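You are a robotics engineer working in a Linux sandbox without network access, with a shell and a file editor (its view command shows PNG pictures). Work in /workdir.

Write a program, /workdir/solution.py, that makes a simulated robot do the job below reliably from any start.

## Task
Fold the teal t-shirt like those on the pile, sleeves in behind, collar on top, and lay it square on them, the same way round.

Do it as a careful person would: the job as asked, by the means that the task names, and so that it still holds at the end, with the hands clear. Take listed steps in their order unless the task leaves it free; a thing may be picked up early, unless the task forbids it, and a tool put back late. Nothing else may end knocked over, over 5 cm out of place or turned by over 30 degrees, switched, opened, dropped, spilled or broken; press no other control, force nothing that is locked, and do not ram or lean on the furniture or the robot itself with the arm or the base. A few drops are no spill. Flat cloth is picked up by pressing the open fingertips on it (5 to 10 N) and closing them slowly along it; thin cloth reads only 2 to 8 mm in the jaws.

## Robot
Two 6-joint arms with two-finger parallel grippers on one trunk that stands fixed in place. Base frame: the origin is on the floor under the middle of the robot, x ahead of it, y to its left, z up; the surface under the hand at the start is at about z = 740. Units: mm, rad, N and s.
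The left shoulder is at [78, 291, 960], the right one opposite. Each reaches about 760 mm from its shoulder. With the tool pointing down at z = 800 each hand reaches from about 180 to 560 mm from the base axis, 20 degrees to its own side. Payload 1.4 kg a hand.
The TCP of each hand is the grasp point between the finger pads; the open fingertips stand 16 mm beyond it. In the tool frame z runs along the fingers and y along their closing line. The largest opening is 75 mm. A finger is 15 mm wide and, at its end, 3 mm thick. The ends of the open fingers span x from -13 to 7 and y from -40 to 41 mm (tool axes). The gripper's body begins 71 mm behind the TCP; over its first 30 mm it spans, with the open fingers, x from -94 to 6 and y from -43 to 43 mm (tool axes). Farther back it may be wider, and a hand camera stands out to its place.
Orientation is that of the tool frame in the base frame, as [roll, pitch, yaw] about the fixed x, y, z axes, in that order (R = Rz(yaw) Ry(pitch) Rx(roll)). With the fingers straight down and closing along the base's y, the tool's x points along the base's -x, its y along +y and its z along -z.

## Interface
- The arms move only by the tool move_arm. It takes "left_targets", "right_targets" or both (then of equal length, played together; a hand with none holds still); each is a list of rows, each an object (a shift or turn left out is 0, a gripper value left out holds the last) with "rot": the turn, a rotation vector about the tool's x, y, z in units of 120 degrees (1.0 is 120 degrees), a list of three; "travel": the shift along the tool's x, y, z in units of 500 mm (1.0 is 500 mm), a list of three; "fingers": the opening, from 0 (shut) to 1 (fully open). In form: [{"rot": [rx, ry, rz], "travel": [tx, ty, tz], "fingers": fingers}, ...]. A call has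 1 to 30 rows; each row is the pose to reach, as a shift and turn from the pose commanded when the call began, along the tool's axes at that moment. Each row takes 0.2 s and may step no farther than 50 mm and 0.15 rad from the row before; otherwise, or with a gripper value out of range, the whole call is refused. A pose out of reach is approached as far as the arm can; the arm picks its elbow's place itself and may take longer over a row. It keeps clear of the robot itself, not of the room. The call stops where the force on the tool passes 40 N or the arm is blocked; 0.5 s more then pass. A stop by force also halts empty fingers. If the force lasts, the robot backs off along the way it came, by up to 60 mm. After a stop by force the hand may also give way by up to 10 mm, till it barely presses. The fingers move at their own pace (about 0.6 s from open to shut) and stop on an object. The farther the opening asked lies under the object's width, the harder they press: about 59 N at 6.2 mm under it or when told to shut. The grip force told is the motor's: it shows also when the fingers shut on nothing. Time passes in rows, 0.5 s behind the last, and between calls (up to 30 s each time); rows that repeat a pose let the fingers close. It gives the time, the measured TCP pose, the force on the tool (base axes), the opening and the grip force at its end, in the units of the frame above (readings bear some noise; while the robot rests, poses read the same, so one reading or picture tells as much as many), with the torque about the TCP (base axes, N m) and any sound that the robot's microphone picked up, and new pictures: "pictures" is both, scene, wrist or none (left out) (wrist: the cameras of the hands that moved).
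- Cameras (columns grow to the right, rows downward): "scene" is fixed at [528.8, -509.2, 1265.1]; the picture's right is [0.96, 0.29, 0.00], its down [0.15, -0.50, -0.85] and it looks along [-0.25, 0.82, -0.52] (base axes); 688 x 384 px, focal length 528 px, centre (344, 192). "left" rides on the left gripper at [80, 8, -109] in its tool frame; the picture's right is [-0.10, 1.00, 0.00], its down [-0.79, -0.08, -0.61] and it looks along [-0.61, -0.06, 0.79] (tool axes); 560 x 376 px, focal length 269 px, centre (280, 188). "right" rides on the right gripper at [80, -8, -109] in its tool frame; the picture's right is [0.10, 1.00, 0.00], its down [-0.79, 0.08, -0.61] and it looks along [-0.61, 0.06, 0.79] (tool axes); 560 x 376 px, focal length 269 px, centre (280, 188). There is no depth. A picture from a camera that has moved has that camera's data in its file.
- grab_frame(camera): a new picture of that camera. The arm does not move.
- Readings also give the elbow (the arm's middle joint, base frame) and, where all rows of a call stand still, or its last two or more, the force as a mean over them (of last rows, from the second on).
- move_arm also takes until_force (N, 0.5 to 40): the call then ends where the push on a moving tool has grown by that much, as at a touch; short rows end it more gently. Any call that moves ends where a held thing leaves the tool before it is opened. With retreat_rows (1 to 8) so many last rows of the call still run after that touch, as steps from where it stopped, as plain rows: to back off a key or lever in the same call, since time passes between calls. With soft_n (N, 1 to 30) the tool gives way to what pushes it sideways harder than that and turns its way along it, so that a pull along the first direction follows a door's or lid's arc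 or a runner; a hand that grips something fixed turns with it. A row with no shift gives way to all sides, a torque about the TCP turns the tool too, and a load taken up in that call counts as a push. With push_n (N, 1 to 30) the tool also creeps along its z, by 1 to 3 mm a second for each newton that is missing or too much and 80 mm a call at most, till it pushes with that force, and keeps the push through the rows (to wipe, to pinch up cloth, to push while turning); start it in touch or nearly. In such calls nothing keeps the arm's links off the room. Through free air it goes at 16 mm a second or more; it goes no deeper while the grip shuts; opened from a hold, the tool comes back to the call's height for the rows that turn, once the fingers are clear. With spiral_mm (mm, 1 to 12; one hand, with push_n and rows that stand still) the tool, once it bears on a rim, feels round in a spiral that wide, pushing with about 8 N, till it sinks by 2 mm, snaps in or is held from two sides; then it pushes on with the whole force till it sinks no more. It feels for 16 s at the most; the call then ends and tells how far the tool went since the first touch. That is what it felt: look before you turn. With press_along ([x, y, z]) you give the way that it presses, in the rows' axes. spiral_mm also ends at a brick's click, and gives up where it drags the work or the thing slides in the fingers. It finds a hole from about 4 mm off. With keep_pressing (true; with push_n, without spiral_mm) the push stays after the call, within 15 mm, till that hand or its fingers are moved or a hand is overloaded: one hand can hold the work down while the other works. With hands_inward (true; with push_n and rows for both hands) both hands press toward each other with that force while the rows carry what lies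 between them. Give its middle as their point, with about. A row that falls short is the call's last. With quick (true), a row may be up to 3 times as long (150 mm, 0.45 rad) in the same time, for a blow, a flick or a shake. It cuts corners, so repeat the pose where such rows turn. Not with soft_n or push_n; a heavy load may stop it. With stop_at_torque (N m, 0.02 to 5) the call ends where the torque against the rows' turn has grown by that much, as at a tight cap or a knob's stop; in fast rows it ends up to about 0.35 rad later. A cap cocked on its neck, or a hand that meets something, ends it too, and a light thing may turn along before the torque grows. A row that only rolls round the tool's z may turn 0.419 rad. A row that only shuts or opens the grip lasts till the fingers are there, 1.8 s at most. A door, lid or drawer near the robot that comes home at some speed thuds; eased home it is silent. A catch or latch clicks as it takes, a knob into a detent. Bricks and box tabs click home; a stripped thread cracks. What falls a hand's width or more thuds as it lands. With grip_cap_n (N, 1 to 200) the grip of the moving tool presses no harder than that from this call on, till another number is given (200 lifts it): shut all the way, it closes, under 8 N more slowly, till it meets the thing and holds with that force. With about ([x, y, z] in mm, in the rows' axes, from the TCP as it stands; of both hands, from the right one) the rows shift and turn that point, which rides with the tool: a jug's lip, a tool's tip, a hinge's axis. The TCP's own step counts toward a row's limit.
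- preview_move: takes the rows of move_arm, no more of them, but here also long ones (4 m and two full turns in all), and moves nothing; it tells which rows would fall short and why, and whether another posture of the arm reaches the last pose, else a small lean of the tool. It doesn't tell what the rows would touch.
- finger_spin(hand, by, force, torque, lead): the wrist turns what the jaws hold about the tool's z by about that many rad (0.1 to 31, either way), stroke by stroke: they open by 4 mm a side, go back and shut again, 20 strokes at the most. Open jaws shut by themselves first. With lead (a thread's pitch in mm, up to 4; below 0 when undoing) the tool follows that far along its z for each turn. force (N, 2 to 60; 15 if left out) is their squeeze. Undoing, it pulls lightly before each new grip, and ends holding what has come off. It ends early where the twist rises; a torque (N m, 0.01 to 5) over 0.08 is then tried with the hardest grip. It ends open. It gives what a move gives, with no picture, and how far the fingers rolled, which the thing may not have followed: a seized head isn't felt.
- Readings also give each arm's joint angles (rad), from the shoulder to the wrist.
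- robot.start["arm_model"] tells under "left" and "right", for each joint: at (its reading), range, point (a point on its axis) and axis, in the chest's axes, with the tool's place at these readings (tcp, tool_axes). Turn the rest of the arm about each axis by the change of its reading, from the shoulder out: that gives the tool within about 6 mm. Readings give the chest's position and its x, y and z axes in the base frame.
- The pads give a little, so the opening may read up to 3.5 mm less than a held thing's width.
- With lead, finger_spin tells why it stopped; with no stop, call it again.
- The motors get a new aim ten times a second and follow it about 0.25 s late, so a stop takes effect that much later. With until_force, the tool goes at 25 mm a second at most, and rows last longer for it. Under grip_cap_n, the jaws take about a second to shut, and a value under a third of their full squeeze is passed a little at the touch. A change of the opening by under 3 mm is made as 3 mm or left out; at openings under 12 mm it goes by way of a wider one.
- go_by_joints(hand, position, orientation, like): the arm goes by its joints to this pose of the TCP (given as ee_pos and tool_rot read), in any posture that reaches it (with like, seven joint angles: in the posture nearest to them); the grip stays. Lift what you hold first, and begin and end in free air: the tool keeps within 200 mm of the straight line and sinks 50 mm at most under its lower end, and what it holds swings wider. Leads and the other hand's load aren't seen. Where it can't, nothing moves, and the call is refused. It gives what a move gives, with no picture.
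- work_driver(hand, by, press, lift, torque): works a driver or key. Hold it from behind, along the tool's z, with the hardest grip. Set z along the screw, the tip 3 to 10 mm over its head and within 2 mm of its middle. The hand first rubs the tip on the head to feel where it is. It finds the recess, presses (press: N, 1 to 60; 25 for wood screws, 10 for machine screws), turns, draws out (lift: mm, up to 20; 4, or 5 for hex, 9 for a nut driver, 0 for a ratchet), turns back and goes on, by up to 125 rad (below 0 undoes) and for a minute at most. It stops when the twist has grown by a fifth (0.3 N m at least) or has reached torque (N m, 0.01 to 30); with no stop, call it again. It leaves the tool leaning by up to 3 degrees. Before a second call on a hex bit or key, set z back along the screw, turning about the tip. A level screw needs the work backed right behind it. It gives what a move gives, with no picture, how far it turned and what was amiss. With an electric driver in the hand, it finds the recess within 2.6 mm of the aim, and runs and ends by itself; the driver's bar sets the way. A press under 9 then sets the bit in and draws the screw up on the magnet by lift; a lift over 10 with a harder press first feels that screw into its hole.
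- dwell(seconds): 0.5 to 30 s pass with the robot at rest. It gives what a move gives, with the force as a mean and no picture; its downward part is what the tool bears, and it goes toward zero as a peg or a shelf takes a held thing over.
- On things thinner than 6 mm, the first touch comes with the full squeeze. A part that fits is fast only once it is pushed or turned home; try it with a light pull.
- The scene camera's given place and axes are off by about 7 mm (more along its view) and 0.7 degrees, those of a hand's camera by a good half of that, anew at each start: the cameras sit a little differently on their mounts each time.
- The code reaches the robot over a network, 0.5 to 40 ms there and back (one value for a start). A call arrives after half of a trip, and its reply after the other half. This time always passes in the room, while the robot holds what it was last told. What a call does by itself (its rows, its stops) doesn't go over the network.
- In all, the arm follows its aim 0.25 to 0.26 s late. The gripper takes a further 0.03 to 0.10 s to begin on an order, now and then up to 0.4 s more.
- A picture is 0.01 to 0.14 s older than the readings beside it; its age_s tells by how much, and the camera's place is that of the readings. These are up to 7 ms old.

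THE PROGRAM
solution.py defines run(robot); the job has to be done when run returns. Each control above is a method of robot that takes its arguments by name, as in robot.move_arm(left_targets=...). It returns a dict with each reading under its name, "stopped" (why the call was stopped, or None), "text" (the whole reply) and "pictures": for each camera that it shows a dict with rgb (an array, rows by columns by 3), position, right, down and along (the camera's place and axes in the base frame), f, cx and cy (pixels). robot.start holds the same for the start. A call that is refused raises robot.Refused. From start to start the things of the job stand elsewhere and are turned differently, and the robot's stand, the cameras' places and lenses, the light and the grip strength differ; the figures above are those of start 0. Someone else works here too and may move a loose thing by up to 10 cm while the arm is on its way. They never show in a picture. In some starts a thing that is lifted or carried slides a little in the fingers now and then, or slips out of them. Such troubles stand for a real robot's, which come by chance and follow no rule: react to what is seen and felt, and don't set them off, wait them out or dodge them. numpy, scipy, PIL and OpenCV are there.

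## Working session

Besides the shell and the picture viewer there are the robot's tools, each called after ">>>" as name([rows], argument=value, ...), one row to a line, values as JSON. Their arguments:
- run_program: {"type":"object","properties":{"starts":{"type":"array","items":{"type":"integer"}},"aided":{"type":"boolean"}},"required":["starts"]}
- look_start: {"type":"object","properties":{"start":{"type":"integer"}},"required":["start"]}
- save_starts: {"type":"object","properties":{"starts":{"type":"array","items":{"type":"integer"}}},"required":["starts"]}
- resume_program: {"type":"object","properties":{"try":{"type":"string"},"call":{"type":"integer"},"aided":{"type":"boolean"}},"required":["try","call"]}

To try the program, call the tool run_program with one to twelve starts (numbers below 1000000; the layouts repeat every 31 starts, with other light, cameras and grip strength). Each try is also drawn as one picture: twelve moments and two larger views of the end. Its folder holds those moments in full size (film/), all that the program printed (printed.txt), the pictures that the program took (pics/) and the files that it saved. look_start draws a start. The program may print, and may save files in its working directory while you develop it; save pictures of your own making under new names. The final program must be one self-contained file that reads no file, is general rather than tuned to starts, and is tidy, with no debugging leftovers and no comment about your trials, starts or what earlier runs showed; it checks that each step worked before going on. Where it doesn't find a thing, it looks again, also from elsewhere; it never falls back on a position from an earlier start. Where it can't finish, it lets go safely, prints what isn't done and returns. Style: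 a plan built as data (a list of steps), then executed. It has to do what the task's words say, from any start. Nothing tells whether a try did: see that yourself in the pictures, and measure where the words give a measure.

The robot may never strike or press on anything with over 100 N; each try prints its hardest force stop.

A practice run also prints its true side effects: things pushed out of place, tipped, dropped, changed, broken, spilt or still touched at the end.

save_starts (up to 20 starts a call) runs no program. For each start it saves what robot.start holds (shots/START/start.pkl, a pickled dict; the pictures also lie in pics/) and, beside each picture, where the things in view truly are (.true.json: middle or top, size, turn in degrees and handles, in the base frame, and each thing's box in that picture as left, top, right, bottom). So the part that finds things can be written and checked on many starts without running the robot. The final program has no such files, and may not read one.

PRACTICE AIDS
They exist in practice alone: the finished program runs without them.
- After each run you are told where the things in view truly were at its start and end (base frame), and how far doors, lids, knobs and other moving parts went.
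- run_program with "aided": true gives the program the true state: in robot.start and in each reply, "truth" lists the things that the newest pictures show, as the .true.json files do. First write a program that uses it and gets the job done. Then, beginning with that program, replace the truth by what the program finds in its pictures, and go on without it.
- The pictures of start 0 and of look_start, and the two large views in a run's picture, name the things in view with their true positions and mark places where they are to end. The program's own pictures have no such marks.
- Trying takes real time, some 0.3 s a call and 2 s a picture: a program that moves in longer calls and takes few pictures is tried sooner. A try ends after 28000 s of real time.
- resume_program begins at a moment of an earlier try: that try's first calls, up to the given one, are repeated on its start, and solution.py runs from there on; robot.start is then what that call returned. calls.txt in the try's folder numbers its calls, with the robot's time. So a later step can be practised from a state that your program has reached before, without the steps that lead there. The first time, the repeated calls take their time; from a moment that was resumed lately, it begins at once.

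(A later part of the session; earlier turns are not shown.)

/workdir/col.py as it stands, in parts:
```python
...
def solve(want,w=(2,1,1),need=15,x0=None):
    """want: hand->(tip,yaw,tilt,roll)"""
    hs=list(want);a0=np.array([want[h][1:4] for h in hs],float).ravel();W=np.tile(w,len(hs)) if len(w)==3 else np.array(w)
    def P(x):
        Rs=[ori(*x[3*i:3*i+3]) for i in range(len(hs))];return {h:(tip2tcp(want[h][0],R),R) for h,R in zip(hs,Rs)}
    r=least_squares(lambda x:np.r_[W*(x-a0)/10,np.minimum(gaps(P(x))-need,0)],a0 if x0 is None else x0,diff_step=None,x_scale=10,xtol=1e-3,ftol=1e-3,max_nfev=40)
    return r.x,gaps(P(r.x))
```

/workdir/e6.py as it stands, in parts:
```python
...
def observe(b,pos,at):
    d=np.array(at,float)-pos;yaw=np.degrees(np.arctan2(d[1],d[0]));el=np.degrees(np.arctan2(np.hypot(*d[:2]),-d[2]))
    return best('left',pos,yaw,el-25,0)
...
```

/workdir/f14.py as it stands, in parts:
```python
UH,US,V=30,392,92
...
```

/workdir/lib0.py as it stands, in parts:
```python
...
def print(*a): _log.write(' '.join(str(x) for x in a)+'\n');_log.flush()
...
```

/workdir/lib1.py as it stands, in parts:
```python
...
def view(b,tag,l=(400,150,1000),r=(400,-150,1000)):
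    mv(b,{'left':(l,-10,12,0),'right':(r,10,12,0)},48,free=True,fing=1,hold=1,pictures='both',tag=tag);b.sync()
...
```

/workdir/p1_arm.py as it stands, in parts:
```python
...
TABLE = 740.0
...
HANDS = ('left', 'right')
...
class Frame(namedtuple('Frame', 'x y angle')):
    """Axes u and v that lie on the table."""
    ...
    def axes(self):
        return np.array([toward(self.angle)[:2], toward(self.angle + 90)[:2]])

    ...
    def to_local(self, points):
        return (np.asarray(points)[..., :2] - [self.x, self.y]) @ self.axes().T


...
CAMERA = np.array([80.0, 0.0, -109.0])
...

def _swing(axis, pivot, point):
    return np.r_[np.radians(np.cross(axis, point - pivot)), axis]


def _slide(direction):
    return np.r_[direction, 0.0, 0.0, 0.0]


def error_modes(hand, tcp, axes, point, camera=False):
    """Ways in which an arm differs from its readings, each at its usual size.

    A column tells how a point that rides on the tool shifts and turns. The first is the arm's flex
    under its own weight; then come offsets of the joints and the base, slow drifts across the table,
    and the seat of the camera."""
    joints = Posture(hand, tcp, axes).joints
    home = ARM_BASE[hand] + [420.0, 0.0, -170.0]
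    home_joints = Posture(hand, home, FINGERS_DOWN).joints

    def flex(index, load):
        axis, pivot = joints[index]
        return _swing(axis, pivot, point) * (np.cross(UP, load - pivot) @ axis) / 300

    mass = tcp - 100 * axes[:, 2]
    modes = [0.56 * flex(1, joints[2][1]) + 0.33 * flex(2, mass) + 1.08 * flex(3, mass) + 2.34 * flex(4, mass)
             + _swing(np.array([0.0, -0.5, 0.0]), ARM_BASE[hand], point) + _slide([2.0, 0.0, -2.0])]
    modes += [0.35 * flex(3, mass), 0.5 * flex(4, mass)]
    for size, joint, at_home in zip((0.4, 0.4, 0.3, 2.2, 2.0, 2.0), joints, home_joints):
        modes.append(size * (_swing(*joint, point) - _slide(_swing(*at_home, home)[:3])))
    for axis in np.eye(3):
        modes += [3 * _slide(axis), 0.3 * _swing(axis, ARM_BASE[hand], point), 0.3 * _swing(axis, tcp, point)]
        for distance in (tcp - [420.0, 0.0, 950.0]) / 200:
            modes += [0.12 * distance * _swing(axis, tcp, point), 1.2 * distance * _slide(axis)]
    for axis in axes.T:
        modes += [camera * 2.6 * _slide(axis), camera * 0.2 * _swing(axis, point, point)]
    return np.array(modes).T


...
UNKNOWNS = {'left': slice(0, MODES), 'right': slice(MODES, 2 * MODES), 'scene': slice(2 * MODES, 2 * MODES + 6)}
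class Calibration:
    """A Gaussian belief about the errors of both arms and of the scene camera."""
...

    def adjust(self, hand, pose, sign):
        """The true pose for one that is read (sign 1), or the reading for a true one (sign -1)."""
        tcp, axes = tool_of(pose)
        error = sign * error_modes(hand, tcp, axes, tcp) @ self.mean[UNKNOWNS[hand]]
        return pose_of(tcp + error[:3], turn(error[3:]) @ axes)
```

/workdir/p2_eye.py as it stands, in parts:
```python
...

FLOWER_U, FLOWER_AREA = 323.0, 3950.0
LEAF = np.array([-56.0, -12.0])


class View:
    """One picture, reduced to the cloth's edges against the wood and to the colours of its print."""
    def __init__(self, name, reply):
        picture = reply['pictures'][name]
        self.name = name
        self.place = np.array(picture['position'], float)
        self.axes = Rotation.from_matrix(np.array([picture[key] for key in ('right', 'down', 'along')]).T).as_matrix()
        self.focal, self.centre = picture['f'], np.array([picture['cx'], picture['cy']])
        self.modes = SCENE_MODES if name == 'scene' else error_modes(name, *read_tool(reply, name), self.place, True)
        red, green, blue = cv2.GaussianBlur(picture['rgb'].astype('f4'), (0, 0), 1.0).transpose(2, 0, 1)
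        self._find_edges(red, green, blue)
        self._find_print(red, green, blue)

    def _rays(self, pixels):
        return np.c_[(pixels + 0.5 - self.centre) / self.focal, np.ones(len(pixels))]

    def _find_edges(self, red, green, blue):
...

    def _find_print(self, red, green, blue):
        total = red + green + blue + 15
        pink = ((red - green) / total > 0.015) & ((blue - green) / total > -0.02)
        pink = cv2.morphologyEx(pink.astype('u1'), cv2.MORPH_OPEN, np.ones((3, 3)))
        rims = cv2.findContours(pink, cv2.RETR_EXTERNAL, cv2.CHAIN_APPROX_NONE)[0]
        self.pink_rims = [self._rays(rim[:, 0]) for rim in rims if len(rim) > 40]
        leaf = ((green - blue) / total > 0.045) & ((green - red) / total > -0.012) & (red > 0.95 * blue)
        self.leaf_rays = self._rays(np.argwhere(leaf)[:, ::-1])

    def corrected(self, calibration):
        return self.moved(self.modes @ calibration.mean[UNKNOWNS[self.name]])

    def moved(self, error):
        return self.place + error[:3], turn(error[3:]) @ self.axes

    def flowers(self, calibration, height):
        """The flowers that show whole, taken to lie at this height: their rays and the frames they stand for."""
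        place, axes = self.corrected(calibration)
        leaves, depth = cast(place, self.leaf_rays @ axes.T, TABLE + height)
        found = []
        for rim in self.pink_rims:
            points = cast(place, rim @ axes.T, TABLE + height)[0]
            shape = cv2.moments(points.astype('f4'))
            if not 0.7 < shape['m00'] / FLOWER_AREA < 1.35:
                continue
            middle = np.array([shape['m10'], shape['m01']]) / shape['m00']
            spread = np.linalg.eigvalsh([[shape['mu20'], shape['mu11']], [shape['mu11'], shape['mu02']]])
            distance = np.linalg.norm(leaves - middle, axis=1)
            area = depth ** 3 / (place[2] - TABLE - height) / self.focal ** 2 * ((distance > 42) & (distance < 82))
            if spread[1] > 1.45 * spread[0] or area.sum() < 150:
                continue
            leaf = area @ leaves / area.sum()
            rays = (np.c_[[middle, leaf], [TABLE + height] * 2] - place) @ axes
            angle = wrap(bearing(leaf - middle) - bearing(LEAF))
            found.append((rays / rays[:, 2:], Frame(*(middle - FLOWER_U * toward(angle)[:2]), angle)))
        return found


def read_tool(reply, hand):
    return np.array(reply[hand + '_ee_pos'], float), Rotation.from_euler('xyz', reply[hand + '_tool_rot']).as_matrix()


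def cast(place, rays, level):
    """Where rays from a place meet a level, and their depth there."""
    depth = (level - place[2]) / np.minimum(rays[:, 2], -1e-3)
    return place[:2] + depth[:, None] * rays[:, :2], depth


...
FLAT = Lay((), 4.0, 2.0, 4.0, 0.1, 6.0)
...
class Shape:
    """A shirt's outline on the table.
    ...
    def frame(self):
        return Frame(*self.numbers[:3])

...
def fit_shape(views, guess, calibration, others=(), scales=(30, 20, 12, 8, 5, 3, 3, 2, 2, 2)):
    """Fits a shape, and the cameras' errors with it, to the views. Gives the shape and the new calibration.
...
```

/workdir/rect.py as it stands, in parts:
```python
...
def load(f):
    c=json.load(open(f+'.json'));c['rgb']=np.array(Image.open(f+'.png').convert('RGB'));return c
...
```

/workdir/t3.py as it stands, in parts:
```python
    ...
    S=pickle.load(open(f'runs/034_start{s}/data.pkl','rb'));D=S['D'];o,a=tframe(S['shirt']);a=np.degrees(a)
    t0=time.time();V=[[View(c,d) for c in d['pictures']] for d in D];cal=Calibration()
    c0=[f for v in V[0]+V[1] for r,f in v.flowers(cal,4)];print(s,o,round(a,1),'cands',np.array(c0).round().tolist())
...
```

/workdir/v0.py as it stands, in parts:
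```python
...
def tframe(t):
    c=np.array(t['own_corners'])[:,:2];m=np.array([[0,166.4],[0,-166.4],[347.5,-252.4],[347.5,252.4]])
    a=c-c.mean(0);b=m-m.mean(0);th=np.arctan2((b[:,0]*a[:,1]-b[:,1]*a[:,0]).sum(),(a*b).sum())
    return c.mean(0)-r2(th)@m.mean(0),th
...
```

View /workdir/pics/m.png

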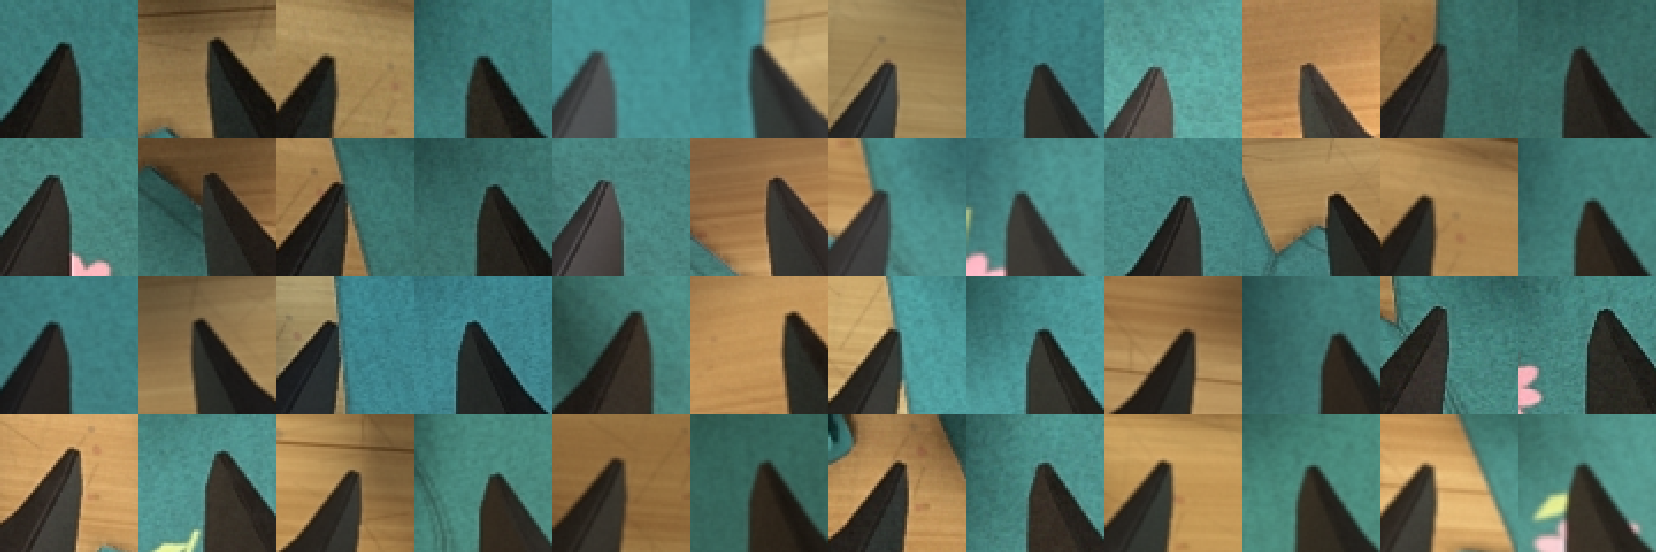

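```bash
cd /workdir && cat > t4.py <<'E'
exec(open('p1_arm.py').read()+open('p2_eye.py').read())
import pickle,json
from v0 import tframe
np.set_printoptions(linewidth=200,suppress=True,precision=2)
T={h:[] for h in HANDS}
def apex(rgb,px):
    c=np.rint(px).astype(int);w=rgb[c[1]-24:c[1]+25,c[0]-24:c[0]+25].astype('f4');w=cv2.GaussianBlur(cv2.resize(w,None,fx=3,fy=3),(0,0),1.5)
    ch=np.ptp(w,axis=2);m=cv2.morphologyEx((ch<.55*np.median(ch[:40])).astype('u1'),cv2.MORPH_OPEN,np.ones((7,7)))
    n,lab,st,_=cv2.connectedComponentsWithStats(m)
    if n<2: return np.array([np.nan]*2)
    k=1+st[1:,4].argmax();r,cc=np.nonzero(lab==k);return c-24+(np.array([cc[r<r.min()+6].mean(),r.min()])+.5)/3
def tips(d,h):
    p=d['pictures'][h];v=View(h,d);tcp,R=read_tool(d,h);out=[]
    for y in(-38,38):
        q=(tcp+R@[0,y,16]-v.place)@v.axes;px=apex(p['rgb'],q[:2]/q[2]*v.focal+v.centre)
        r=R.T@v.axes@np.r_[(px-v.centre)/v.focal,1];c=R.T@(v.place-tcp);out+=list((c+r*(16-c[2])/r[2])[:2])
    return out
C=[]
for s in range(31):
    d=pickle.load(open(f'shots/{s}/start.pkl','rb'))
    for h in HANDS: T[h].append(tips(d,h))
    for c,p in d['pictures'].items():
        im=cv2.GaussianBlur(p['rgb'].astype('f4'),(0,0),1).reshape(-1,3);r,g,b=im.T;sh=(g+b-2*r)/(r+g+b+15);t=np.median(im[(sh>.25)],0);w=np.median(im[(sh<-.2)],0)
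        f=lambda x:[(x[1]+x[2]-2*x[0])/(x.sum()+15),x[1]/x[2],x[0]/x[1],x.sum()/3];C.append(f(t)+f(w))
for h in HANDS: print(h,np.mean(T[h],0),np.median(T[h],0),np.std(T[h],0))
print(np.percentile(C,[0,5,50,95,100],axis=0))
for s in (0,8,10,11,15,20):
    S=pickle.load(open(f'runs/034_start{s}/data.pkl','rb'));D=S['D'];o,a=tframe(S['shirt'])
    sh,c2=fit_shape([View(c,d) for d in D for c in d['pictures']],Shape(FLAT,Frame(*o,np.degrees(a))),Calibration())
    for h in HANDS:
        x=np.array([tips(d,h) for d in D]);m=c2.mean[UNKNOWNS[h]][-6:];print(s,h,np.nanmedian(x,0),np.nanmedian(abs(x-np.nanmedian(x,0)),0),np.nanmax(abs(x-np.nanmedian(x,0))),'mount',m[::2]*2.6)
E
python3 t4.py
```

```text
left [  4.79 -39.22   5.05  39.88] [  5.48 -39.6    5.29  41.19] [2.65 3.38 2.99 4.71]
right [  5.44 -39.67   5.27  38.72] [  5.4  -39.81   5.26  38.87] [2.87 2.47 2.6  2.93]
[[  0.28   0.94   0.45  74.09  -0.4    1.48   1.13  89.96]
 [  0.29   0.99   0.49  85.8   -0.38   1.55   1.21 101.98]
 [  0.34   1.05   0.53 105.63  -0.33   1.65   1.31 124.24]
 [  0.39   1.1    0.58 122.85  -0.26   1.73   1.37 146.75]
 [  0.44   1.12   0.59 144.84  -0.22   1.78   1.41 172.7 ]]
0 left [  7.31 -38.23   7.44  39.35] [0.25 0.28 0.31 0.21] 2.9504629717660364 mount [ 0.17 -0.18 -2.77]
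0 right [  3.42 -41.94   3.36  37.66] [0.27 0.34 0.24 0.33] 2.4956309270312786 mount [ 2.22  0.82 -0.15]
8 left [  0.59 -39.84   0.74  37.62] [0.28 0.37 0.36 0.29] 10.057168723409447 mount [ 8.06  4.18 -6.15]
8 right [  3.55 -34.25   2.94  44.33] [0.73 0.2  0.35 0.2 ] 11.360515957193535 mount [ 4.17 -3.92 -0.9 ]
10 left [  3.95 -36.48   4.36  42.53] [0.2  0.33 0.27 0.32] 11.54600885848344 mount [ 1.01 -1.12 -0.24]
10 right [  9.38 -37.33   9.48  38.85] [0.22 0.28 0.31 0.17] 4.112866652170361 mount [-0.16 -2.04 -1.9 ]
11 left [  6.88 -39.34   7.14  41.8 ] [0.36 0.2  0.22 0.15] 1.6434309964486857 mount [-2.78 -0.23  1.91]
11 right [  2.84 -36.41   2.58  40.08] [0.26 0.25 0.24 0.3 ] 6.595809351157797 mount [ 4.93 -2.08 -3.11]
15 left [  0.42 -39.4    0.48  42.46] [0.46 0.36 0.53 0.4 ] 16.663154561012245 mount [ 1.91 -0.51  2.77]
15 right [  4.89 -43.42   5.16  35.85] [0.46 0.16 0.43 0.14] 9.541071541520218 mount [ 1.8   1.36 -0.6 ]
20 left [  6.8  -42.21   6.39  41.02] [0.26 0.19 0.27 0.19] 6.11181463010093 mount [-3.78  0.73  4.32]
20 right [  8.22 -38.43   8.32  38.86] [0.34 0.14 0.32 0.18] 2.475388901842706 mount [ 0.58 -1.67 -1.87]
```

```bash
cd /workdir && cat > t5.py <<'E'
exec(open('p1_arm.py').read()+open('p2_eye.py').read())
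import pickle,json
from v0 import tframe
from PIL import Image
ims=[];n=0
for s in (0,8,10,11,15,20):
    S=pickle.load(open(f'runs/034_start{s}/data.pkl','rb'));D=S['D'];o,a=tframe(S['shirt']);V=[(View(c,d),d['pictures'][c]['rgb']) for d in D for c in d['pictures']]
    sh,c2=fit_shape([v for v,_ in V],Shape(FLAT,Frame(*o,np.degrees(a))),Calibration())
    for v,rgb in V:
        for r,f in v.flowers(c2,4):
            pl,ax=v.corrected(c2);q=sh.frame.to_local(cast(pl,r@ax.T,744)[0]);n+=1
            if abs(q[0,1])<40 and (np.linalg.norm(q[1]-q[0]-LEAF)>4 or np.linalg.norm(q[0]-[323.6,0])>4):
                im=rgb.copy();px=np.rint(v.leaf_rays[:,:2]*v.focal+v.centre-.5).astype(int);im[px[:,1],px[:,0]]=(255,0,0);c=np.rint(r[0,:2]*v.focal+v.centre).astype(int)
                ims.append(cv2.resize(np.pad(im,((80,80),(80,80),(0,0)))[c[1]:c[1]+160,c[0]:c[0]+160],(200,200)))
print(n,len(ims));ims=(ims+[ims[0]*0]*24)[:24]
Image.fromarray(np.vstack([np.hstack(ims[i:i+8]) for i in range(0,24,8)])).save('pics/m.png')
E
python3 t5.py
```

```text
298 83
```

View /workdir/pics/m.png

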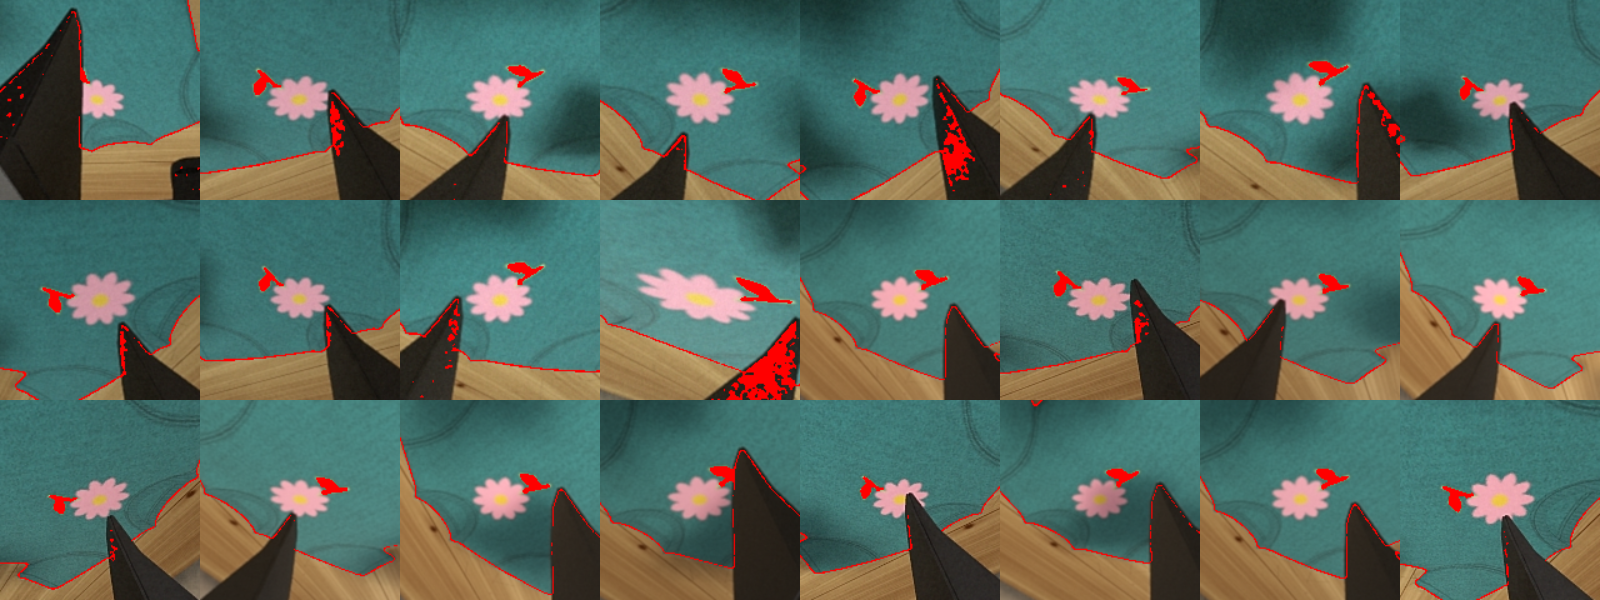

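```bash
cd /workdir && python3 - <<'P'
s=open('p2_eye.py').read()
a=s.index("    def _find_print");b=s.index("    def corrected")
s=s[:a]+'''    def _find_print(self, red, green, blue):
        total = red + green + blue + 15
        pink = ((red - green) / total > 0.015) & ((blue - green) / total > -0.02)
        pink = cv2.morphologyEx(pink.astype('u1'), cv2.MORPH_OPEN, np.ones((3, 3)))
        leafy = ((green - blue) / total > 0.045) & ((green - red) / total > -0.012) & (red > 0.95 * blue)
        grey = np.ptp([red, green, blue], axis=0) < 0.09 * total
        self.prints = []
        for rim in cv2.findContours(pink, cv2.RETR_EXTERNAL, cv2.CHAIN_APPROX_NONE)[0]:
            if len(rim) < 40:
                continue
            bloom = cv2.drawContours(np.zeros_like(pink), [rim], 0, 1, -1)
            light = np.median(green[bloom > 0])
            reach = cv2.distanceTransform(1 - bloom, cv2.DIST_L2, 3) < 0.4 * np.ptp(rim[:, 0], axis=0).max()
            labels = cv2.connectedComponents((leafy & (green > 0.7 * light)).astype('u1'))[1]
            near = labels[reach & (labels > 0)]
            if not len(near):
                continue
            leaf = labels == np.bincount(near).argmax()
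            around = cv2.dilate(bloom | leaf, np.ones((9, 9))) > 0
            border = around[[0, -1]].any() or around[:, [0, -1]].any()
            if not border and (around & grey & (green < 0.55 * light)).sum() < 5:
                self.prints.append((self._rays(rim[:, 0]), self._rays(np.argwhere(leaf)[:, ::-1])))

    def _find_fingertips(self, rgb, tcp, axes):
        """Where the open fingers' ends seem to lie in the tool's x and y, or None."""
        seat, into_tool, found = (self.place - tcp) @ axes, axes.T @ self.axes, []
        for end in FINGER_ENDS:
            ray = (end - seat) @ into_tool
            left, top = np.rint(ray[:2] / ray[2] * self.focal + self.centre).astype(int) - 24
            window = cv2.resize(rgb[top:top + 49, left:left + 49].astype('f4'), None, fx=3, fy=3)
            colour = np.ptp(cv2.GaussianBlur(window, (0, 0), 1.5), axis=2)
            grey = cv2.morphologyEx((colour < 0.55 * np.median(colour[:40])).astype('u1'), cv2.MORPH_OPEN, np.ones((7, 7)))
            count, labels, sizes, _ = cv2.connectedComponentsWithStats(grey)
            if count < 2:
                return None
            rows, columns = np.nonzero(labels == 1 + sizes[1:, cv2.CC_STAT_AREA].argmax())
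            apex = (np.array([[columns[rows < rows.min() + 6].mean(), rows.min()]]) - 1) / 3 + [left, top]
            ray = into_tool @ self._rays(apex)[0]
            found.append(seat[:2] + ray[:2] * (end[2] - seat[2]) / ray[2])
        return np.array(found)

'''+s[b:]
s=s.replace('''        self._find_print(red, green, blue)
''','''        self._find_print(red, green, blue)
        self.fingertips = None
        if name != 'scene' and reply[name + '_finger_gap'] > 74:
            self.fingertips = self._find_fingertips(picture['rgb'], *read_tool(reply, name))
''')
a=s.index("        leaves, depth = cast(place, self.leaf_rays");b=s.index("            rays = (np.c_[[middle")
s=s[:a]+'''        found = []
        for rim, leaf in self.prints:
            bloom = cv2.moments(cast(place, rim @ axes.T, TABLE + height)[0].astype('f4'))
            if not 0.6 < bloom['m00'] / FLOWER_AREA < 1.5:
                continue
            middle = np.array([bloom['m10'], bloom['m01']]) / bloom['m00']
            points, depth = cast(place, leaf @ axes.T, TABLE + height)
            leaf = np.average(points, axis=0, weights=depth ** 3)
            if not 0.8 < np.linalg.norm(leaf - middle) / np.linalg.norm(LEAF) < 1.2:
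                continue
'''+s[b:]
s=s.replace('''FLOWER_U, FLOWER_AREA = 323.0, 3950.0
LEAF = np.array([-56.0, -12.0])
''','''FLOWER_U, FLOWER_AREA = 323.6, 3950.0
LEAF = np.array([-56.0, -12.0])
FINGER_ENDS = np.array([[5.2, -39.4, 16.0], [5.2, 39.4, 16.0]])
''')
s=s.replace('''def read_tool(reply, hand):''','''def seat_cameras(calibration, views):
    """Learns how the hands' cameras sit from where they show the fingertips."""
    for hand in HANDS:
        seen = [view.fingertips for view in views if view.name == hand and view.fingertips is not None]
        if len(seen) < 3:
            continue
        rays = np.repeat(FINGER_ENDS - CAMERA, 2, 0)
        shifts = np.c_[np.tile(np.eye(2), (2, 1)), -rays[range(4), [0, 1, 0, 1]] / rays[:, 2]]
        jacobian = np.zeros((4, len(calibration.mean)))
        jacobian[:, UNKNOWNS[hand]][:, -6:] = np.c_[SEAT_SHIFT * shifts, SEAT_TURN * np.radians(np.cross(rays, shifts))]
        calibration.observe(jacobian, (FINGER_ENDS[:, :2] - np.median(seen, axis=0)).ravel(), 0.8)


def read_tool(reply, hand):''')
open('p2_eye.py','w').write(s)
s=open('p1_arm.py').read()
s=s.replace('''    for axis in axes.T:
        modes += [camera * 2.6 * _slide(axis), camera * 0.2 * _swing(axis, point, point)]
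''','''    modes += [camera * SEAT_SHIFT * _slide(axis) for axis in axes.T]
    modes += [camera * SEAT_TURN * _swing(axis, point, point) for axis in axes.T]
''')
s=s.replace('''def _swing(axis''','''SEAT_SHIFT, SEAT_TURN = 2.6, 0.2


def _swing(axis''',1)
s=s.replace('''    def adjust(self''','''    def observe(self, jacobian, values, noise):
        self.precision = self.precision + jacobian.T @ jacobian / noise ** 2
        self.mean = self.mean + np.linalg.solve(self.precision, jacobian.T @ (values - jacobian @ self.mean) / noise ** 2)

    def adjust(self''')
open('p1_arm.py','w').write(s)
s=open('t3.py').read()
s=s.replace("cal=Calibration()","cal=Calibration();seat_cameras(cal,V[0]+V[1]+V[2]+V[3])")
open('t3.py','w').write(s)
P
python3 t3.py
```

```text
0 [258.4  -9.1] 8.0 cands [[270.0, -27.0, 11.0], [270.0, -27.0, 11.0], [276.0, 11.0, 7.0], [269.0, 2.0, 7.0]]
  fit [ 2.  -1.7 -0.2] 0.98 t 0.15
  all [ 0.6 -1.5 -0.1] 0.99
     left [ 3.6 -3.  -5.2 -0.1 -0.8 -1.1] few-all [-2.8  3.4  1.2 -0.2 -0.2 -0.2]
     right [  8.7 -12.8  -1.8   1.2  -0.5  -2.6] few-all [-0.9  0.1 -2.3 -0.  -0.3  0.1]
     right [ 2.3 -5.  -5.3  0.8 -1.4  1.4] few-all [-0.1 -1.6 -1.   0.1 -0.   0.3]
     right [ 1.9  9.8 -4.1  0.2 -2.6 -0. ] few-all [ 1.5 -3.1  1.3  0.1  0.3 -0.2]
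   flower 31 [323.4  -0.1 -54.1 -11.3] [0.7 1.2 0.3 0.7]
8 [201.6  55.3] 8.8 cands [[214.0, 73.0, 8.0], [244.0, 49.0, 5.0]]
  fit [2.2 0.4 0. ] 0.98 t 0.16
  all [1.1 1.1 0. ] 0.98
     left [ -0.2   5.4 -13.8   0.4  -3.7   2. ] few-all [ 1.4  1.8  6.1  0.4  0.5 -0.4]
     right [ 9.9 -4.2 -1.9  1.1 -0.3 -1.4] few-all [-3.9 -2.6 -2.6  0.1  0.   0. ]
     right [ 4.5  0.4 -4.5  0.9 -0.4  0.5] few-all [-2.  -3.4 -0.2  0.1 -0.3  0.1]
     right [ 1.9  7.4 -6.5  0.6 -1.3  0.6] few-all [ 1.  -3.3  2.9  0.2  0.4 -0.5]
   flower 24 [323.3   0.5 -54.6 -11.2] [1.2 1.4 0.4 0.2]
10 [224.7  52.4] 5.0 cands [[61.0, -254.0, -11.0], [73.0, -262.0, -12.0], [222.0, 69.0, 2.0], [79.0, -274.0, -6.0], [210.0, 68.0, 7.0]]
  fit [ 1.8  2.7 -0. ] 0.97 t 0.17
  all [ 0.9  3.  -0.1] 0.97
     left [ 2.1 -1.1 -0.7 -1.4  1.4 -1.4] few-all [-2.1  2.7  0.7  0.2 -0.3 -0.3]
     right [ 3.2  2.5 -3.   1.4  2.3 -0.6] few-all [-1.7 -1.5 -1.6  0.  -0.3  0.1]
     right [ 1.7  4.4 -1.1  0.7 -0.9 -1.9] few-all [-0.5 -3.1 -1.2  0.1 -0.1  0.2]
     right [-3.   3.  -5.5  1.5  0.9 -0.7] few-all [ 1.6 -4.1  0.9  0.2  0.4 -0.4]
   flower 28 [323.5  -0.1 -54.3 -11.1] [0.7 1.3 0.3 0.4]
11 [205.2  14.8] 3.0 cands [[202.0, 7.0, 5.0], [212.0, 14.0, 4.0], [219.0, 24.0, 4.0], [196.0, 12.0, 3.0]]
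  fit [ 1.6  0.4 -0.1] 0.98 t 0.08
  all [ 0.7 -0.1 -0. ] 0.98
     left [ 2.5 -4.4 -3.3 -0.1  0.9  1.6] few-all [-1.4  2.8  1.1  0.  -0.   0.1]
     right [ 7.1 -9.6 -1.3 -1.3 -0.7 -2.1] few-all [-1.3 -2.3 -2.2 -0.  -0.3 -0.1]
     right [ 0.5 -4.2 -4.  -1.  -0.6  2.6] few-all [-0.6 -2.9 -0.   0.1  0.1  0.3]
     right [ 4.7  6.5 -2.1 -2.2 -2.9  0.7] few-all [ 2.4 -0.7  1.9  0.1  0.1  0.2]
   flower 31 [323.7  -0.3 -54.7 -10.8] [1.  1.2 0.4 0.6]
15 [220.3 -51.8] 17.5 cands [[133.0, -296.0, -18.0], [136.0, -312.0, -14.0], [197.0, -55.0, 16.0], [249.0, -66.0, 20.0]]
  fit [ 3.5  1.9 -0. ] 0.95 t 0.1
  all [ 1.8  2.1 -0.1] 0.97
     left [  3.   -0.1 -10.5  -3.4  -1.7   1.6] few-all [-2.3  4.1 -1.1  0.1 -0.  -0.4]
     right [ 0.4 13.4 -3.5 -0.2  4.6  1.1] few-all [ 0.1 -1.1 -0.4  0.  -0.4 -0.1]
     right [ 0.5  8.5  2.5 -0.9 -0.6 -3.5] few-all [ 0.7 -2.4  0.3  0.1 -0.1  0.1]
     right [-5.9 -5.5 -4.6  0.5  2.8 -1.7] few-all [ 0.9 -1.3  1.6  0.2  0.5  0. ]
   flower 27 [324.    0.  -54.6 -11. ] [0.9 0.7 0.4 0.4]
20 [245.  -50.2] 9.2 cands [[249.0, -44.0, 6.0], [246.0, -42.0, 8.0], [283.0, -76.0, 5.0]]
  fit [ 3.6 -2.4 -0.1] 0.94 t 0.13
  all [ 3.  -2.8 -0.1] 0.96
     left [ -1.7   2.5 -14.6   0.2  -3.5   3.2] few-all [ 4.   0.9  1.9  0.2  0.4 -0.2]
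     right [ 6.6 -7.3 -2.2 -1.2  0.5 -0.9] few-all [-3.   1.7  0.7  0.1 -0.  -0.1]
     right [ 2.5 -4.9 -1.3 -1.2 -0.2  0.8] few-all [-2.5  0.7  1.1  0.1 -0.1  0.1]
     right [ 3.1 -0.3 -0.8 -1.7 -1.2  0.5] few-all [-0.5 -0.4  1.1  0.2  0.4 -0.3]
   flower 27 [323.9   0.3 -55.1 -10.4] [4.9 4.  0.9 0.6]
```

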